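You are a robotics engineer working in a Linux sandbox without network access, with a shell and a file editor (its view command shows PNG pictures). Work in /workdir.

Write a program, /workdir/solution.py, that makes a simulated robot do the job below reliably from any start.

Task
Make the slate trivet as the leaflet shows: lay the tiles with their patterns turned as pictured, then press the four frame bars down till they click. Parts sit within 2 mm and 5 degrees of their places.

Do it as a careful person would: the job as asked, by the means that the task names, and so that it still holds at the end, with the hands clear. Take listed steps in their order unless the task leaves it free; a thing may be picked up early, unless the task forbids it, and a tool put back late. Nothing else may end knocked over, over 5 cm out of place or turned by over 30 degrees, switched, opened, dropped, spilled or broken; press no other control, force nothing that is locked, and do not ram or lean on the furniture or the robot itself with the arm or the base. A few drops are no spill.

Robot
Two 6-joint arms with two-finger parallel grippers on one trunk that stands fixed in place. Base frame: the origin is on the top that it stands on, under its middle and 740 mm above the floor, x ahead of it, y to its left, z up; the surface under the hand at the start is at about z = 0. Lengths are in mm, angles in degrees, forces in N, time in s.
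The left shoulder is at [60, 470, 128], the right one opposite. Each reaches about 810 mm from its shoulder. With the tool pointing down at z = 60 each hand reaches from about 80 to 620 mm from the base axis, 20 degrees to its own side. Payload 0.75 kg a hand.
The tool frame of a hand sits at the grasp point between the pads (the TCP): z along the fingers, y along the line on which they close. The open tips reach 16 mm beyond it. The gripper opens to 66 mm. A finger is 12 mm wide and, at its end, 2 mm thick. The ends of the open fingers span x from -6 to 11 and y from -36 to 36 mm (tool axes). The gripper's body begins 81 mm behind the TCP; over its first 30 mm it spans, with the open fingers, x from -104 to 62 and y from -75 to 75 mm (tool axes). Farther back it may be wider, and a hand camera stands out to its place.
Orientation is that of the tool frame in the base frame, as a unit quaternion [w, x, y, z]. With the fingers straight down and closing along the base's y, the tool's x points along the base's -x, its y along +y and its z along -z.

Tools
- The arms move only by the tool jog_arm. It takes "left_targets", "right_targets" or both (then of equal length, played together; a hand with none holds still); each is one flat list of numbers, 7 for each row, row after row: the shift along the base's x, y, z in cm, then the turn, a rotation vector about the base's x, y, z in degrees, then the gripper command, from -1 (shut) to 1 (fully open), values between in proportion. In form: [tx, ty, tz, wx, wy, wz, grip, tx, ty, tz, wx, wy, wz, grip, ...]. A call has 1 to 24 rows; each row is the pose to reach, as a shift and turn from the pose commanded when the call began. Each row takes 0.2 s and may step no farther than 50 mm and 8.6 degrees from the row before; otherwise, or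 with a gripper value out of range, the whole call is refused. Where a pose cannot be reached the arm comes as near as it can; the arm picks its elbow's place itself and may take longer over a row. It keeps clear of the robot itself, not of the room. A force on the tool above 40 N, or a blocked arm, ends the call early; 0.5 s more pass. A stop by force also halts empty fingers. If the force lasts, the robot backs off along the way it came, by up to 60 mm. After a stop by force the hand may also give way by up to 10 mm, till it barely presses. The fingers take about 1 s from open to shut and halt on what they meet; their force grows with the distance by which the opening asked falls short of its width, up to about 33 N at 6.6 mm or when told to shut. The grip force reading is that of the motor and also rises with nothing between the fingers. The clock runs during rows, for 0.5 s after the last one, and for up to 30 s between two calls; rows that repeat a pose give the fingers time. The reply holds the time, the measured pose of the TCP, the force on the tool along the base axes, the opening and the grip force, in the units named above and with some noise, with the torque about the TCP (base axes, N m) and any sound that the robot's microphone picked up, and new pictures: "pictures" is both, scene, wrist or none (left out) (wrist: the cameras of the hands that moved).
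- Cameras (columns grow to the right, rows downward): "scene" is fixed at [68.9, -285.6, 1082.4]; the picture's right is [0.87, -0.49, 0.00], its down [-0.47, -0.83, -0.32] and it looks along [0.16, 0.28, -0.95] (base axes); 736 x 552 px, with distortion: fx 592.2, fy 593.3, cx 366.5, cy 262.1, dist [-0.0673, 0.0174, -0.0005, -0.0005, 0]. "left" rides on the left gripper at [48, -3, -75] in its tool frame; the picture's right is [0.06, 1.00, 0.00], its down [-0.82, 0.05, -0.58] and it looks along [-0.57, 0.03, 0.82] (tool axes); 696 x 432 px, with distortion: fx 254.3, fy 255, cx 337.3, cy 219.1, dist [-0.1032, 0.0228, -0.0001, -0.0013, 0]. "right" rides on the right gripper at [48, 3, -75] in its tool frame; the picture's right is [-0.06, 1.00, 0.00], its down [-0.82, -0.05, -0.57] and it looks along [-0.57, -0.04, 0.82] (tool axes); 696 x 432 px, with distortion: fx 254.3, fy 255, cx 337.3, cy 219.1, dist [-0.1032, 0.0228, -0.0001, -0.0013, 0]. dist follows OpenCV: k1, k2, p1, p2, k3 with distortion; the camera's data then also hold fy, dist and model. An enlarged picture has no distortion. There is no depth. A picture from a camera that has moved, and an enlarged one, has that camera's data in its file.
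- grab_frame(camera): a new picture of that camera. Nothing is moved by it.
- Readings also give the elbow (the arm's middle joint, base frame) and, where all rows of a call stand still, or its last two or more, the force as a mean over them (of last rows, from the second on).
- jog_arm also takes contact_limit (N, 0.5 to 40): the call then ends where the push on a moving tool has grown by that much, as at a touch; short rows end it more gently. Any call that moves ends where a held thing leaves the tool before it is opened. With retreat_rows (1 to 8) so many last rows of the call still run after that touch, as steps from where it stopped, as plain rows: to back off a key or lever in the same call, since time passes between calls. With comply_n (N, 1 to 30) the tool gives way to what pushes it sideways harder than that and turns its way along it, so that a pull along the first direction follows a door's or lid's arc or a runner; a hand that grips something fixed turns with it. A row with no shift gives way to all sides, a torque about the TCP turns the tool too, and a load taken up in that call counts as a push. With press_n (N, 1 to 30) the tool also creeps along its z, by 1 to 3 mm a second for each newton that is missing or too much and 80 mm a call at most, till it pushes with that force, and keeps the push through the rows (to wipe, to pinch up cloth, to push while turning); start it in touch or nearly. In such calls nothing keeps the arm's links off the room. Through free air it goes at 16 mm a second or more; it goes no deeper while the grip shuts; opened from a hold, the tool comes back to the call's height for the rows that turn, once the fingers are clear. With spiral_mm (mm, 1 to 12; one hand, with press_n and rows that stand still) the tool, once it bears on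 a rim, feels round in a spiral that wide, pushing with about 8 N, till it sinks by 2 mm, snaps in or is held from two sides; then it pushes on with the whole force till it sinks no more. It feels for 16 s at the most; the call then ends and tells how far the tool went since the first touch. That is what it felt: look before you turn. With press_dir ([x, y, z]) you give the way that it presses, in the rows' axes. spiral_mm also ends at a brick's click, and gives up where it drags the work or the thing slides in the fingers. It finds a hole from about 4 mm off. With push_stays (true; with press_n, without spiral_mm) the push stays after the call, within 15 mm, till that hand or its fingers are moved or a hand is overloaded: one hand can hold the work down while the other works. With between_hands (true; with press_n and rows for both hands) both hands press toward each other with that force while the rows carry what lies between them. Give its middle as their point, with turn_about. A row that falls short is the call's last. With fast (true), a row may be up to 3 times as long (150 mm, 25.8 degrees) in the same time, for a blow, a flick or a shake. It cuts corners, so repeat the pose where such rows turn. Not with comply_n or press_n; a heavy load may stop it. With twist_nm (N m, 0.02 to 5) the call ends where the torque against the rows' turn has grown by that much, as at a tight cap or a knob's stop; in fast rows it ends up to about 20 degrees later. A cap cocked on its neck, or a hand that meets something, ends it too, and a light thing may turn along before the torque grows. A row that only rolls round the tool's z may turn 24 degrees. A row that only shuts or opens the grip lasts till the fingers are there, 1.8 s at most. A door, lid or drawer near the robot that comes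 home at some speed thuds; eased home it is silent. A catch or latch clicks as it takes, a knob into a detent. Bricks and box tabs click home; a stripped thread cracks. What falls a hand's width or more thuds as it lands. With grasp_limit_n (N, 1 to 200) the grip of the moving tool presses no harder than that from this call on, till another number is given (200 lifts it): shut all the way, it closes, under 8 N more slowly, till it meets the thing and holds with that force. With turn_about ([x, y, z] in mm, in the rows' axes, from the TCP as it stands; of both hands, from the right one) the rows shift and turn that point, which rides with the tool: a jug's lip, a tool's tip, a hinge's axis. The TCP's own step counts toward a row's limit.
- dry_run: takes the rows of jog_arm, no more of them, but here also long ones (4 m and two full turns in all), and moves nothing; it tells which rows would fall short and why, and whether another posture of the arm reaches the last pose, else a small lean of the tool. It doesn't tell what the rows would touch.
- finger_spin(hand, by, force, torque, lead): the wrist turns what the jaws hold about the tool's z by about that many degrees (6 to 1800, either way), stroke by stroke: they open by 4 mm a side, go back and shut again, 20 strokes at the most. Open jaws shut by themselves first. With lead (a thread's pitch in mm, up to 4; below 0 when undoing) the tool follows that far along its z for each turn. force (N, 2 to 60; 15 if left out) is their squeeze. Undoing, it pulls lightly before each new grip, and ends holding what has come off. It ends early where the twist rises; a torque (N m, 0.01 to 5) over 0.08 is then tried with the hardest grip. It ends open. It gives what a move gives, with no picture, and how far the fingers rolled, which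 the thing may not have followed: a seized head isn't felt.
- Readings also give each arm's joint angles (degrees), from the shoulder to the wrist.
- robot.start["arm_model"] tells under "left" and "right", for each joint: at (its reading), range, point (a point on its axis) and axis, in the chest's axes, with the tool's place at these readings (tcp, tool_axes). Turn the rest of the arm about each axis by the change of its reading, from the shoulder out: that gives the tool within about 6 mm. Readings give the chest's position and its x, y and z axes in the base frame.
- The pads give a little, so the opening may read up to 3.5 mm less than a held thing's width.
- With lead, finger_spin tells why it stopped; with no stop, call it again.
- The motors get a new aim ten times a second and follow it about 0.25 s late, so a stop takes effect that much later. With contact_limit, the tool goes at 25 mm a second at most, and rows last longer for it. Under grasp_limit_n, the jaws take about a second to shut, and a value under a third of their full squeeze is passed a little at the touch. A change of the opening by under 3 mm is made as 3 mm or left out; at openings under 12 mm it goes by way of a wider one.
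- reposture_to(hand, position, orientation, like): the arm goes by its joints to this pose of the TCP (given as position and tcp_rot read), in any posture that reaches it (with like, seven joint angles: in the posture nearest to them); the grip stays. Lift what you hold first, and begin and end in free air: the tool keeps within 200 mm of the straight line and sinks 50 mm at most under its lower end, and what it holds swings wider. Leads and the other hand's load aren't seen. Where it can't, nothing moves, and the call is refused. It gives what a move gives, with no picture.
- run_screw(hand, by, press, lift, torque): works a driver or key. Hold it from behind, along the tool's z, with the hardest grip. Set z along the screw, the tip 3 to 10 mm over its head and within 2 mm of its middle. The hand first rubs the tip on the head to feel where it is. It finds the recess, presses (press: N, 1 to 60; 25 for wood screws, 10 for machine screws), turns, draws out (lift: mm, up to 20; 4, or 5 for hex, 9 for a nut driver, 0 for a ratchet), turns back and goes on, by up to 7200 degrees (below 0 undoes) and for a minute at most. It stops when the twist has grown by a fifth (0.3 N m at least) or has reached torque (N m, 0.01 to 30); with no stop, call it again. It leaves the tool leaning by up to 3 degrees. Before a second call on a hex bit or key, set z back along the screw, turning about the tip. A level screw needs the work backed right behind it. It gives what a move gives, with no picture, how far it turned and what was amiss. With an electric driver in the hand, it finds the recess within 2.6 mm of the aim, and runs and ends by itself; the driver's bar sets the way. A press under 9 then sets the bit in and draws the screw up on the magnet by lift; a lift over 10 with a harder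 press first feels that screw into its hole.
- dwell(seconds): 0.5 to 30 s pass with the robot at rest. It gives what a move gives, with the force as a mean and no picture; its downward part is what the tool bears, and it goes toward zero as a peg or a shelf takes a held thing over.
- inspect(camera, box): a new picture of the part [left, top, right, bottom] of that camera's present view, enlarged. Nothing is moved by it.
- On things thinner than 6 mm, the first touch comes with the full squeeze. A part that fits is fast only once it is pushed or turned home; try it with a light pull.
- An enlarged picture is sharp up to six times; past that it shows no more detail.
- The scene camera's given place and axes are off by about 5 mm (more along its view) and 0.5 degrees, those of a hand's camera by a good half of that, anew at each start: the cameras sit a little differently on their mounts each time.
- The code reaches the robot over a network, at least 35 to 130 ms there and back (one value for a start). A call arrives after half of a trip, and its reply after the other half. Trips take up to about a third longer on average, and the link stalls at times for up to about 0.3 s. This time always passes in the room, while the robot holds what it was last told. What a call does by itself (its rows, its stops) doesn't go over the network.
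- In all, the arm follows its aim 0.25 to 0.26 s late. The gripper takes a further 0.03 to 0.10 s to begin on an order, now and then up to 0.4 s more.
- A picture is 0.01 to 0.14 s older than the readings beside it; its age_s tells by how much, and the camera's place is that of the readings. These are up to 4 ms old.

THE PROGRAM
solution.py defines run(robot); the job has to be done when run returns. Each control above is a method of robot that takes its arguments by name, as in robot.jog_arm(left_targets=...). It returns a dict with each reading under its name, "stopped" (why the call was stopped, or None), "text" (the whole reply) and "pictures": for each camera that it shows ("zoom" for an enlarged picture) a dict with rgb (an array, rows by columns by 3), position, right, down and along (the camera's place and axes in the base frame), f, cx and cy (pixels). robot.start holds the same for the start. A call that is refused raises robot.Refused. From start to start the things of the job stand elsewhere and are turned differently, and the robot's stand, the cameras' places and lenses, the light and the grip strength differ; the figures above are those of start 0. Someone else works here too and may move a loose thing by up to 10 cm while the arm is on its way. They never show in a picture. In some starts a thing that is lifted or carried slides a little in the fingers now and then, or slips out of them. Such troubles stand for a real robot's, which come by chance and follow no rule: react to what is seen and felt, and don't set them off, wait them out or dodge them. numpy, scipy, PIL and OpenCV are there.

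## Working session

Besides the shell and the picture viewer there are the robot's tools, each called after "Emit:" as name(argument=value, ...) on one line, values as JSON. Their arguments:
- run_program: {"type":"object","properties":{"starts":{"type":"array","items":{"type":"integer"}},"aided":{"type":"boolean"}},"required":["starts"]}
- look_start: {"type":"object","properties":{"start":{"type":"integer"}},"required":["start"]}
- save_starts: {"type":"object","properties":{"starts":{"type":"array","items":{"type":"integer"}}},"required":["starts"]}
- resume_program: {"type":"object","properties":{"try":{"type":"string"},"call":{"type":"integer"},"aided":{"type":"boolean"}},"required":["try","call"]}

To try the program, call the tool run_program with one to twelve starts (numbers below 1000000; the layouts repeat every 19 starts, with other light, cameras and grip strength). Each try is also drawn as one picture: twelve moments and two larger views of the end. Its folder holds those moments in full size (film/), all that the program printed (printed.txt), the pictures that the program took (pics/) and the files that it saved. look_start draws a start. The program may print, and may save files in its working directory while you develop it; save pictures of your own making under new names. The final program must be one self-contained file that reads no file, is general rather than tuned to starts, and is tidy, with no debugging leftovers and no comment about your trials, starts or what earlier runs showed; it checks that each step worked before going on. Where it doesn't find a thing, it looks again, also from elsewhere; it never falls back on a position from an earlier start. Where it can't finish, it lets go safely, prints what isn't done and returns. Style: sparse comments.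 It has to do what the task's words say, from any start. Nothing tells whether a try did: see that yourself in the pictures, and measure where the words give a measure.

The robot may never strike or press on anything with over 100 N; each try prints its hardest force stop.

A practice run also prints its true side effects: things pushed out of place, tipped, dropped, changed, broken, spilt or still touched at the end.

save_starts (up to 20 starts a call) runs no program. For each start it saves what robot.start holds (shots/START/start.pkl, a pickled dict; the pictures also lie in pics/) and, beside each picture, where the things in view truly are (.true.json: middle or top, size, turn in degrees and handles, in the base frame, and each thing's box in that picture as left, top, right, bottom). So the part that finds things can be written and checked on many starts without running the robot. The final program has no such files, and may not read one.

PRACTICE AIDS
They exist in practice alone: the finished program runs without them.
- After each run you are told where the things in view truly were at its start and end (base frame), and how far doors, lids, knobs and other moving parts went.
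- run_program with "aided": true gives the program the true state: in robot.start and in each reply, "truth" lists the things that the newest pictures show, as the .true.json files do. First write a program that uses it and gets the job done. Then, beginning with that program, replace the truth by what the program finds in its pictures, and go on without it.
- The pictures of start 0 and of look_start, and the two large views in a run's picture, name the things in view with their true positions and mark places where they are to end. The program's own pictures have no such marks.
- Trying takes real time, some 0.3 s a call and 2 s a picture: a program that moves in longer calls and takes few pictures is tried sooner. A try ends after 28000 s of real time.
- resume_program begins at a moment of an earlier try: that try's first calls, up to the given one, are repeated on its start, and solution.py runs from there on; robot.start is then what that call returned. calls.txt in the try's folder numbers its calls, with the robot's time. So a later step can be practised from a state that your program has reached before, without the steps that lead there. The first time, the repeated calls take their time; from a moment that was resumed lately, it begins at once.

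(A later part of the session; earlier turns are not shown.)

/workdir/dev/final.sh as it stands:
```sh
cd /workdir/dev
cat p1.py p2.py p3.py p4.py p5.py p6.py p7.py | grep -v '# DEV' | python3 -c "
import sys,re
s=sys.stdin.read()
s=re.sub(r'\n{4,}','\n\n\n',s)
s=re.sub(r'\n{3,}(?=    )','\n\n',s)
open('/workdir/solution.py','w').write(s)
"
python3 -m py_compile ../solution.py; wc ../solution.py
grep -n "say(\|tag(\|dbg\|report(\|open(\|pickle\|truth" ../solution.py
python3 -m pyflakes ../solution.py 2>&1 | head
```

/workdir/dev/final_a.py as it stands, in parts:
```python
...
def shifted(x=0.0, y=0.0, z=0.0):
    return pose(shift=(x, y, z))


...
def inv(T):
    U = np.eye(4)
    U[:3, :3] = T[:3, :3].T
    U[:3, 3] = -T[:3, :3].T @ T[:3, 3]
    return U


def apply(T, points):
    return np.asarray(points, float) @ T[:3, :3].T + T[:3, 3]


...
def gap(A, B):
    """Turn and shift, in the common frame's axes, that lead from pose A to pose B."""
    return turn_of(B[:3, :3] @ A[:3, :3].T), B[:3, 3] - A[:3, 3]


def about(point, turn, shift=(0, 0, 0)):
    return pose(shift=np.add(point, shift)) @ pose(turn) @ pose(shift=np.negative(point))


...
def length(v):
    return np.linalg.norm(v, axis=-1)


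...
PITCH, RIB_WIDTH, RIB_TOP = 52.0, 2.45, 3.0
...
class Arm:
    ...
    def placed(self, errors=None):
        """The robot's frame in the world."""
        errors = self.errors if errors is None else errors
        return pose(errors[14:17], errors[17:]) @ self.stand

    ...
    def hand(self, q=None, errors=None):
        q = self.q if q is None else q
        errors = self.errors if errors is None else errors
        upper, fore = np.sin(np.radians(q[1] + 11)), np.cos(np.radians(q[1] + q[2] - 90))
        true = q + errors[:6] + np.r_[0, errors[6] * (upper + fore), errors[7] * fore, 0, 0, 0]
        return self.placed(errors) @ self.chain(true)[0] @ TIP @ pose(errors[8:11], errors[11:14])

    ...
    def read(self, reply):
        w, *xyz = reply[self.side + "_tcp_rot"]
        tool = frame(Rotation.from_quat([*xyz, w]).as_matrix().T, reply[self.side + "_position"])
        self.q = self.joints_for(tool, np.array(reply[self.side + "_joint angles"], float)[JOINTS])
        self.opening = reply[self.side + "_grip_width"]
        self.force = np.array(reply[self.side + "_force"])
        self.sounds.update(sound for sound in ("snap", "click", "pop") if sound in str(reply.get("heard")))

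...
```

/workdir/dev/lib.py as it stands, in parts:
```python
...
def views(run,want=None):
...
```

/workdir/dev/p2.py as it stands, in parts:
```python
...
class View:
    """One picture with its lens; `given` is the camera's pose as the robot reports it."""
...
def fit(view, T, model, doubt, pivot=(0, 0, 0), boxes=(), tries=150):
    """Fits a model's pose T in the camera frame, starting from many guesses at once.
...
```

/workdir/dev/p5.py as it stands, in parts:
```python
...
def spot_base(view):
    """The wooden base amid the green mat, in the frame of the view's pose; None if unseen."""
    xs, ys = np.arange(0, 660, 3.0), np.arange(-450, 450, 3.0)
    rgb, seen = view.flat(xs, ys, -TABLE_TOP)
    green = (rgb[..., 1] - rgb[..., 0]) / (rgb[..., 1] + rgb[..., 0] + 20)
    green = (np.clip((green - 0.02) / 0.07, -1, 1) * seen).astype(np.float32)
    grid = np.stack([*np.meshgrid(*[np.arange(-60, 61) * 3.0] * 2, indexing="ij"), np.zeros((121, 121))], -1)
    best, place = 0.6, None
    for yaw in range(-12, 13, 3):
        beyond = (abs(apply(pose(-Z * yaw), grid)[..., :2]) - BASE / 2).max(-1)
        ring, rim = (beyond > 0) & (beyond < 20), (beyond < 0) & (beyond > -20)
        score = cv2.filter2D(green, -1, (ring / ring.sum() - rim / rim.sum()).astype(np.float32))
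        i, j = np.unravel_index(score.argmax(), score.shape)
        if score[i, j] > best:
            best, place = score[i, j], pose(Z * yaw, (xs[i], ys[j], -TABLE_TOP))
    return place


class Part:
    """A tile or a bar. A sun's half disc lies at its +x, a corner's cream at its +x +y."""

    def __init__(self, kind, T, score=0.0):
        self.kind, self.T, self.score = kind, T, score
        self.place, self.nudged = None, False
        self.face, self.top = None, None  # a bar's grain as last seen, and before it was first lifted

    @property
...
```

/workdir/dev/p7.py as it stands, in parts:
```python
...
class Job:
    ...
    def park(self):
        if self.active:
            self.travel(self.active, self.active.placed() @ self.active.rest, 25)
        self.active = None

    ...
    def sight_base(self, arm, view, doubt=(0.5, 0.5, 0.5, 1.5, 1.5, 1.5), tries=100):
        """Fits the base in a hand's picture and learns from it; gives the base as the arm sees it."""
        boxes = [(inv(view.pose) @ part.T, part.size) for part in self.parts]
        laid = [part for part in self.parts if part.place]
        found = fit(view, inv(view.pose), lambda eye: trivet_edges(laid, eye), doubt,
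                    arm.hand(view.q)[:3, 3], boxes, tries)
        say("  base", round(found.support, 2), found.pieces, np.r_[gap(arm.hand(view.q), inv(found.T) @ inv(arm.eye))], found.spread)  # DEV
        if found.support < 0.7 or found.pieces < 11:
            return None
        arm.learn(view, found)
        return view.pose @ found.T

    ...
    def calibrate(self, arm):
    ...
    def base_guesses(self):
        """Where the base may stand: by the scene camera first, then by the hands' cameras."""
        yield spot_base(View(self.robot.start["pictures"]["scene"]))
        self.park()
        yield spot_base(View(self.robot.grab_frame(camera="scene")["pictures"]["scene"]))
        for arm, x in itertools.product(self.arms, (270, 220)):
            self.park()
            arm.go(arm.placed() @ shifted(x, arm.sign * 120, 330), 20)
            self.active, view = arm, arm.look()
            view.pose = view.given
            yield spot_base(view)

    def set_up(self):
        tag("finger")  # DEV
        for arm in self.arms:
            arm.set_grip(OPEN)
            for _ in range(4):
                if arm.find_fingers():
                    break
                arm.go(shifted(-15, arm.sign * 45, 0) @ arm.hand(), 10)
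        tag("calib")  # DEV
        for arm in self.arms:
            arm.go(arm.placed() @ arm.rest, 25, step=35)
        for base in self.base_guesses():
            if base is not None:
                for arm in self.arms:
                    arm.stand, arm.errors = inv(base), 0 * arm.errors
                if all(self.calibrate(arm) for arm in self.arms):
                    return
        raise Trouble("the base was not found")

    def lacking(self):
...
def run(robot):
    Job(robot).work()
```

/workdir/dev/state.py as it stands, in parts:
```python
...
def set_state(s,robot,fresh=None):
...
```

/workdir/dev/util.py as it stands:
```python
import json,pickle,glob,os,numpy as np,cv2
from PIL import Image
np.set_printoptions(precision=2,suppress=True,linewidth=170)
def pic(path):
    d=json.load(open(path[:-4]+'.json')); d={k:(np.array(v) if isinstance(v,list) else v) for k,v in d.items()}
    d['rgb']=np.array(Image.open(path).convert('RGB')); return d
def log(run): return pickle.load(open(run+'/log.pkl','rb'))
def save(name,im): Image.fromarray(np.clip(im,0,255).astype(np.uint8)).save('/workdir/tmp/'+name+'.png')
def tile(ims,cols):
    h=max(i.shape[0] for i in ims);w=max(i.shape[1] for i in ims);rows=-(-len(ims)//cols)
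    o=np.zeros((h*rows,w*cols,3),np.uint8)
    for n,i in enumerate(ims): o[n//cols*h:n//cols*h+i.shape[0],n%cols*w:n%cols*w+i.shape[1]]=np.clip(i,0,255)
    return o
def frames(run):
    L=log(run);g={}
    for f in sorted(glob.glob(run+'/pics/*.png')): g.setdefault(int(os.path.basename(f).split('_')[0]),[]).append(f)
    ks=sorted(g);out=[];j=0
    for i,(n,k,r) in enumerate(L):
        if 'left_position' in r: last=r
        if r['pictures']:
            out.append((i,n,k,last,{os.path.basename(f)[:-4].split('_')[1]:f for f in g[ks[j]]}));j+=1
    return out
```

Emit:
run_program(starts=[91])

```text
start 91: the program ran to its end; ended at 80 s after 39 calls; force stops 0; side effects: none; picture: runs/030_start91/film.png
truly, at the start (base frame, mm): corner tile middle [323.0, 180.0, 17.0], turned 2.0 degrees; rust tile middle [222.0, 283.0, 17.0], turned 23.0 degrees; rust tile middle [312.0, -178.0, 17.0], turned 112.0 degrees; corner tile middle [408.0, -191.0, 17.0], turned 153.0 degrees; gray tile middle [407.0, 283.0, 17.0], turned 69.0 degrees; half sun tile middle [403.0, -262.0, 17.0], turned -178.0 degrees; half sun tile middle [193.0, -58.0, 17.0], turned -75.0 degrees; gray tile middle [243.0, -180.0, 17.0], turned -93.0 degrees; corner tile middle [248.0, -248.0, 17.0], turned -176.0 degrees; rust tile middle [179.0, 41.0, 17.0], turned -175.0 degrees; rust tile middle [325.0, -413.0, 5.0], turned 20.0 degrees; corner tile middle [323.0, 262.0, 17.0], turned -86.0 degrees; long frame bar middle [146.0, 218.0, 18.0], turned 79.0 degrees; long frame bar middle [168.0, -231.0, 18.0], turned 81.0 degrees; short frame bar middle [325.0, 335.0, 18.0], turned -90.0 degrees; short frame bar middle [439.0, -360.0, 18.0], turned -130.0 degrees
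truly, at the end (base frame, mm): corner tile middle [323.0, 180.0, 17.0], turned 2.0 degrees; rust tile middle [222.0, 283.0, 17.0], turned 23.0 degrees; rust tile middle [312.0, -178.0, 17.0], turned 112.0 degrees; corner tile middle [408.0, -191.0, 17.0], turned 153.0 degrees; gray tile middle [407.0, 283.0, 17.0], turned 69.0 degrees; half sun tile middle [403.0, -262.0, 17.0], turned -178.0 degrees; half sun tile middle [193.0, -58.0, 17.0], turned -75.0 degrees; gray tile middle [243.0, -180.0, 17.0], turned -93.0 degrees; corner tile middle [248.0, -248.0, 17.0], turned -176.0 degrees; rust tile middle [179.0, 41.0, 17.0], turned -175.0 degrees; rust tile middle [325.0, -413.0, 5.0], turned 20.0 degrees; corner tile middle [323.0, 262.0, 17.0], turned -86.0 degrees; long frame bar middle [146.0, 218.0, 18.0], turned 79.0 degrees; long frame bar middle [168.0, -231.0, 18.0], turned 81.0 degrees; short frame bar middle [325.0, 335.0, 18.0], turned -90.0 degrees; short frame bar middle [439.0, -360.0, 18.0], turned -130.0 degrees
[array([-333.29,    3.17,  -21.61]), array([-389.4 ,   -3.81,  -21.14])]
[array([-0.76,  0.13, -0.48,  1.83,  0.8 , -0.22, -0.01, -0.11,  0.07, -0.03, -0.  ,  0.83,  0.33,  1.19,  0.  ,  0.02, -0.26, 17.72,  4.59,  0.29]), array([  1.88,   0.18,  -0.46,  -3.74,  -2.78,   2.63,   0.17,  -0.04,   0.03,   0.15,  -0.05,  -0.81,   1.34,   1.15,  -0.01,   0.02,  -0.16, -38.38,  -1.81,   0.74])]
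```

```bash
cd /workdir/dev; cut -c1-200 ../runs/030_start91/say.txt; cat > g6.py <<'E'
from lib import *
import sys
from multiprocessing import Pool
def one(run):
    out=[]
    try:
        V=views(run,['calib']); S=pickle.load(open(run+'/states.pkl','rb'))
    except Exception as e: return [f'{run} {e}']
    last=max(v.n['index'] for v in V)
    k=min([k for k in S if k>=last+1] or [max(S)])
    j=set_state(S[k],None)
    for a in j.arms:
        tot={}
        for v in V:
            if v.n['side']!=a.side: continue
            P=a.hand(v.q)@a.eye
            for dx,dy in itertools.product((-1,0,1),repeat=2):
                Q=shifted(dx*PITCH,dy*PITCH)@P
                f=fit(v,inv(Q),base_edges,(.5,.5,.5,1.5,1.5,1.5),apply(shifted(dx*PITCH,dy*PITCH),a.hand(v.q)[:3,3]),(),30)
                tot.setdefault((dx,dy),[]).append((f.support,f.score))
        z=np.array(tot[0,0]); alt=max((k for k in tot if k!=(0,0)),key=lambda k:np.array(tot[k])[:,1].sum()); b=np.array(tot[alt])
        out.append(f"{run[-11:]} {a.side:5} true {z[:,0]} {z[:,1].sum():.0f} | alt {alt} {b[:,0]} {b[:,1].sum():.0f}")
    return out
if __name__=='__main__':
    runs=sorted(glob.glob('/workdir/runs/030*')+glob.glob('/workdir/runs/027*'))
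    with Pool(6) as p:
        for o in p.imap(one,runs): print(*o,sep='\n')
E
nproc; time python3 g6.py
```

```text
[2] fingers left 1.0 [-45.39  -1.81  90.71]
[4] fingers right 1.0 [-41.37   3.73  93.51]
[10]   base 1.0 202 [-0.65  1.79  0.3  18.64  5.12  4.14] [0.13 0.15 0.03 0.32 0.3  0.14]
[12]   base 1.0 246 [-0.06 -0.09 -0.   -1.12 -0.01  0.62] [0.1  0.1  0.04 0.24 0.3  0.21]
[15]   base 1.0 126 [-0.09 -0.05  0.04 -0.87 -0.   -0.63] [0.15 0.1  0.06 0.18 0.17 0.12]
[17]   base 1.0 131 [ 0.22  0.15 -0.02 -1.09 -0.99 -0.27] [0.1  0.14 0.04 0.19 0.16 0.09]
[20]   base 1.0 99 [ 0.    0.05 -0.02 -0.09 -0.13 -0.54] [0.12 0.34 0.04 0.36 0.17 0.23]
[20] errors [-0.76  0.13 -0.48  1.83  0.8  -0.22 -0.01 -0.11  0.07 -0.03 -0.    0.83  0.33  1.19  0.    0.02 -0.26 17.72  4.59  0.29] [-333.29    3.17  -21.61]
[26]   base 0.86 187 [  0.56  -4.61  -0.86 -35.35  12.08   1.1 ] [0.1  0.17 0.04 0.36 0.25 0.17]
[28]   base 0.76 256 [0.2  0.34 0.08 1.26 0.13 0.18] [0.09 0.13 0.04 0.31 0.28 0.22]
[31]   base 0.59 144 [-0.38 -0.62 -0.27 -1.22 -4.52 -0.53] [0.15 0.22 0.09 0.34 0.17 0.25]
[33]   base 0.83 113 [-0.11 -0.5  -0.05  1.31 -3.15 -0.46] [0.13 0.22 0.05 0.28 0.19 0.13]
[36]   base 0.82 106 [-0.13 -0.11 -0.24  0.06 -0.38 -0.21] [0.14 0.22 0.05 0.25 0.18 0.2 ]
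[39]   base 0.78 118 [ 0.03 -0.17 -0.25 -0.16 -1.21 -0.35] [0.15 0.16 0.06 0.21 0.15 0.19]
[39] errors [  1.88   0.18  -0.46  -3.74  -2.78   2.63   0.17  -0.04   0.03   0.15  -0.05  -0.81   1.34   1.15  -0.01   0.02  -0.16 -38.38  -1.81   0.74] [-389.4    -3.81  -21.14]
2
027_start62 left  true [1. 1. 1. 1. 1.] 672 | alt (0, -1) [0.7  0.65 0.86 0.8  0.91] 446
027_start62 right true [1. 1. 1. 1. 1.] 701 | alt (1, 0) [0.84 0.78 0.65 0.91 0.87] 442
027_start63 left  true [1. 1. 1. 1. 1.] 720 | alt (0, -1) [0.67 0.65 0.86 0.79 0.81] 475
027_start63 right true [1. 1. 1. 1. 1.] 738 | alt (0, 1) [0.66 0.66 0.85 0.74 0.87] 466
027_start64 left  true [1. 1. 1. 1. 1.] 752 | alt (0, -1) [0.68 0.66 0.82 0.79 0.79] 489
027_start64 right true [1.   0.99 1.   1.  ] 387 | alt (0, 1) [0.82 0.85 0.6  0.66] 267
027_start65 left  true [1. 1. 1. 1. 1.] 671 | alt (0, -1) [0.68 0.66 0.84 0.79 0.79] 446
027_start65 right true [1.   1.   1.   0.99 1.  ] 754 | alt (0, 1) [0.68 0.65 0.84 0.74 0.84] 469
027_start66 left  true [1. 1. 1. 1. 1.] 724 | alt (0, -1) [0.68 0.65 0.85 0.8  0.83] 475
027_start66 right true [1.   0.99 1.   1.   1.  ] 679 | alt (0, 1) [0.65 0.83 0.76 0.92 0.84] 440
027_start68 left  true [0.99 1.   1.   1.   1.  ] 718 | alt (0, -1) [0.67 0.65 0.85 0.79 0.81] 466
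027_start68 right true [1.   1.   1.   0.98 1.  ] 745 | alt (0, 1) [0.65 0.64 0.81 0.74 0.8 ] 442
027_start69 left  true [0.99 0.99 1.   1.   1.  ] 672 | alt (0, -1) [0.68 0.65 0.88 0.79 0.87] 453
027_start69 right true [1. 1. 1. 1. 1.] 746 | alt (0, 1) [0.68 0.65 0.83 0.75 0.93] 464
027_start70 left  true [0.99 1.   1.   1.   1.  ] 671 | alt (0, -1) [0.67 0.65 0.8  0.79 0.79] 419
027_start70 right true [1.   1.   1.   1.   0.99] 746 | alt (0, 1) [0.69 0.65 0.86 0.76 0.9 ] 487
027_start71 left  true [1. 1. 1. 1. 1.] 704 | alt (0, -1) [0.68 0.65 0.82 0.8  0.83] 452
027_start71 right true [1. 1. 1. 1. 1.] 780 | alt (0, 1) [0.64 0.65 0.82 0.75 0.86] 475
027_start73 left  true [0.99 1.   1.   1.   1.  ] 726 | alt (0, -1) [0.68 0.66 0.83 0.8  0.83] 473
027_start73 right true [0.99 1.   0.99 1.   1.  ] 739 | alt (0, 1) [0.72 0.64 0.89 0.76 0.93] 479
027_start74 left  true [0.99 1.   1.   0.98 0.99] 648 | alt (0, -1) [0.71 0.66 0.89 0.78 0.84] 439
027_start74 right true [0.99 1.   1.   1.   0.99] 705 | alt (0, 1) [0.67 0.65 0.85 0.79 0.92] 447
027_start75 left  true [1. 1. 1. 1. 1.] 684 | alt (0, -1) [0.68 0.62 0.85 0.8  0.83] 442
027_start75 right true [1. 1. 1. 1. 1.] 703 | alt (0, 1) [0.68 0.66 0.89 0.79 0.9 ] 468
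030_start91 left  true [1. 1. 1. 1. 1.] 726 | alt (0, -1) [0.69 0.66 0.84 0.79 0.85] 473
030_start91 right true [0.86 0.76 0.59 0.83 0.82 0.78] 528 | alt (1, 0) [1. 1. 1. 1. 1. 1.] 844
real	0m22.884s
user	0m42.283s
sys	0m0.840s
```

```bash
cd /workdir/dev; cp p5.py p5_v8.py; cp p7.py p7_v8.py; cat ed.py; python3 - <<'E'
import re
s=open('p5.py').read()
a='''    return place


class Part:'''
b='''    return place


def count_pockets(view, base):
    """The best among a fit of the bare base and those a pocket off, where its grid fits fairly well too."""
    fits = [fit(view, base.T @ shifted(x, y), base_edges, (0.7, 0.7, 0.7, 2.5, 2.5, 2.5), tries=60)
            for x, y in itertools.product((0, -PITCH, PITCH), repeat=2)]
    return max(fits, key=lambda found: found.score * found.support ** 3)


class Part:'''
assert s.count(a)==1; open('p5.py','w').write(s.replace(a,b))
s=open('p7.py').read()
def sub(a,b):
    global s
    assert s.count(a)==1,a; s=s.replace(a,b)
sub('''                    arm.hand(view.q)[:3, 3], boxes, tries)
''','''                    arm.hand(view.q)[:3, 3], boxes, tries)
        if not arm.sightings:
            found = count_pockets(view, found)
''')
sub('''        yield spot_base(View(self.robot.start["pictures"]["scene"]))
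        self.park()
        yield spot_base(View(self.robot.grab_frame(camera="scene")["pictures"]["scene"]))
''','''        yield spot_base(View(self.robot.grab_frame(camera="scene")["pictures"]["scene"]))
        yield spot_base(View(self.robot.start["pictures"]["scene"]))
''')
sub('''                if all(self.calibrate(arm) for arm in self.arms):
                    return
''','''                if all(self.calibrate(arm) for arm in self.arms):
                    if length(gap(*[arm.placed() for arm in self.arms])[1]) < 0.7 * PITCH:
                        return
''')
open('p7.py','w').write(s)
E
cat > g7.py <<'E'
from lib import *
from multiprocessing import Pool
def one(run):
    out=[];rng=np.random.default_rng(abs(hash(run))%1000)
    V=views(run,['calib']); S=pickle.load(open(run+'/states.pkl','rb'))
    last=max(v.n['index'] for v in V)
    k=min([k for k in S if k>=last+1] or [max(S)])
    j=set_state(S[k],None)
    for a in j.arms:
        v=[v for v in V if v.n['side']==a.side][0]
        H=a.hand(v.q)
        if '030' in run and a.side=='right': H=shifted(PITCH)@H
        for n in range(8):
            H2=about(H[:3,3],rng.normal(size=3)*(3,3,2),rng.normal(size=3)*(14,14,4))@H
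            f=fit(v,inv(H2@a.eye),base_edges,np.repeat((3.5,12),3),H2[:3,3],(),900)
            g=count_pockets(v,f)
            e=lambda f:length(gap(H,inv(f.T)@inv(a.eye))[1])
            out.append((e(f),f.support,e(g),g.support))
    return out
if __name__=='__main__':
    runs=sorted(glob.glob('/workdir/runs/030*')+glob.glob('/workdir/runs/027*'))
    with Pool(2) as p: R=np.vstack(p.map(one,runs))
    print(len(R),'old wrong',(R[:,0]>5).sum(),'accepted',((R[:,0]>5)&(R[:,1]>.7)).sum(),'new wrong',(R[:,2]>5).sum(),'accepted',((R[:,2]>5)&(R[:,3]>.7)).sum())
    print(R[(R[:,0]>5)|(R[:,2]>5)]); print('min support right',R[R[:,2]<5,3].min())
E
time python3 g7.py
```

```text
def sub(f,a,b,n=1):
    f='/workdir/dev/'+f;s=open(f).read(); assert a in s,(f,a); open(f,'w').write(s.replace(a,b,n))
def between(f,a,b,new):
    f='/workdir/dev/'+f;s=open(f).read(); i=s.index(a); k=s.index(b,i+1) if b else len(s); open(f,'w').write(s[:i]+new+s[k:])
208 old wrong 24 accepted 21 new wrong 0 accepted 0
[[52.27  0.81  0.67  1.  ]
 [52.1   0.76  0.62  1.  ]
 [52.31  0.79  0.47  1.  ]
 [52.23  0.78  0.3   1.  ]
 [52.17  0.79  0.29  1.  ]
 [51.92  0.74  0.31  1.  ]
 [51.9   0.74  0.32  1.  ]
 [51.85  0.9   0.09  1.  ]
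 [72.89  0.69  0.11  1.  ]
 [51.86  0.9   0.09  1.  ]
 [52.08  0.75  0.39  0.99]
 [51.35  0.95  0.29  1.  ]
 [51.48  0.94  0.4   0.99]
 [51.26  0.94  0.42  0.99]
 [73.12  0.66  0.43  1.  ]
 [52.21  0.81  0.36  1.  ]
 [51.83  0.95  0.23  1.  ]
 [51.73  0.93  0.39  1.  ]
 [52.16  0.8   0.39  1.  ]
 [51.61  0.92  0.49  0.99]
 [52.11  0.79  0.57  0.99]
 [51.72  0.68  0.32  1.  ]
 [51.66  0.88  0.27  1.  ]
 [51.46  0.82  0.81  1.  ]]
min support right 0.9850746268656716
real	2m30.707s
user	4m49.718s
sys	0m2.519s
```

```bash
cd /workdir/dev; sh final.sh; cp ../solution.py final_b.py
```

```text
 1744 11071 84775 ../solution.py
python3.13: No module named pyflakes
```

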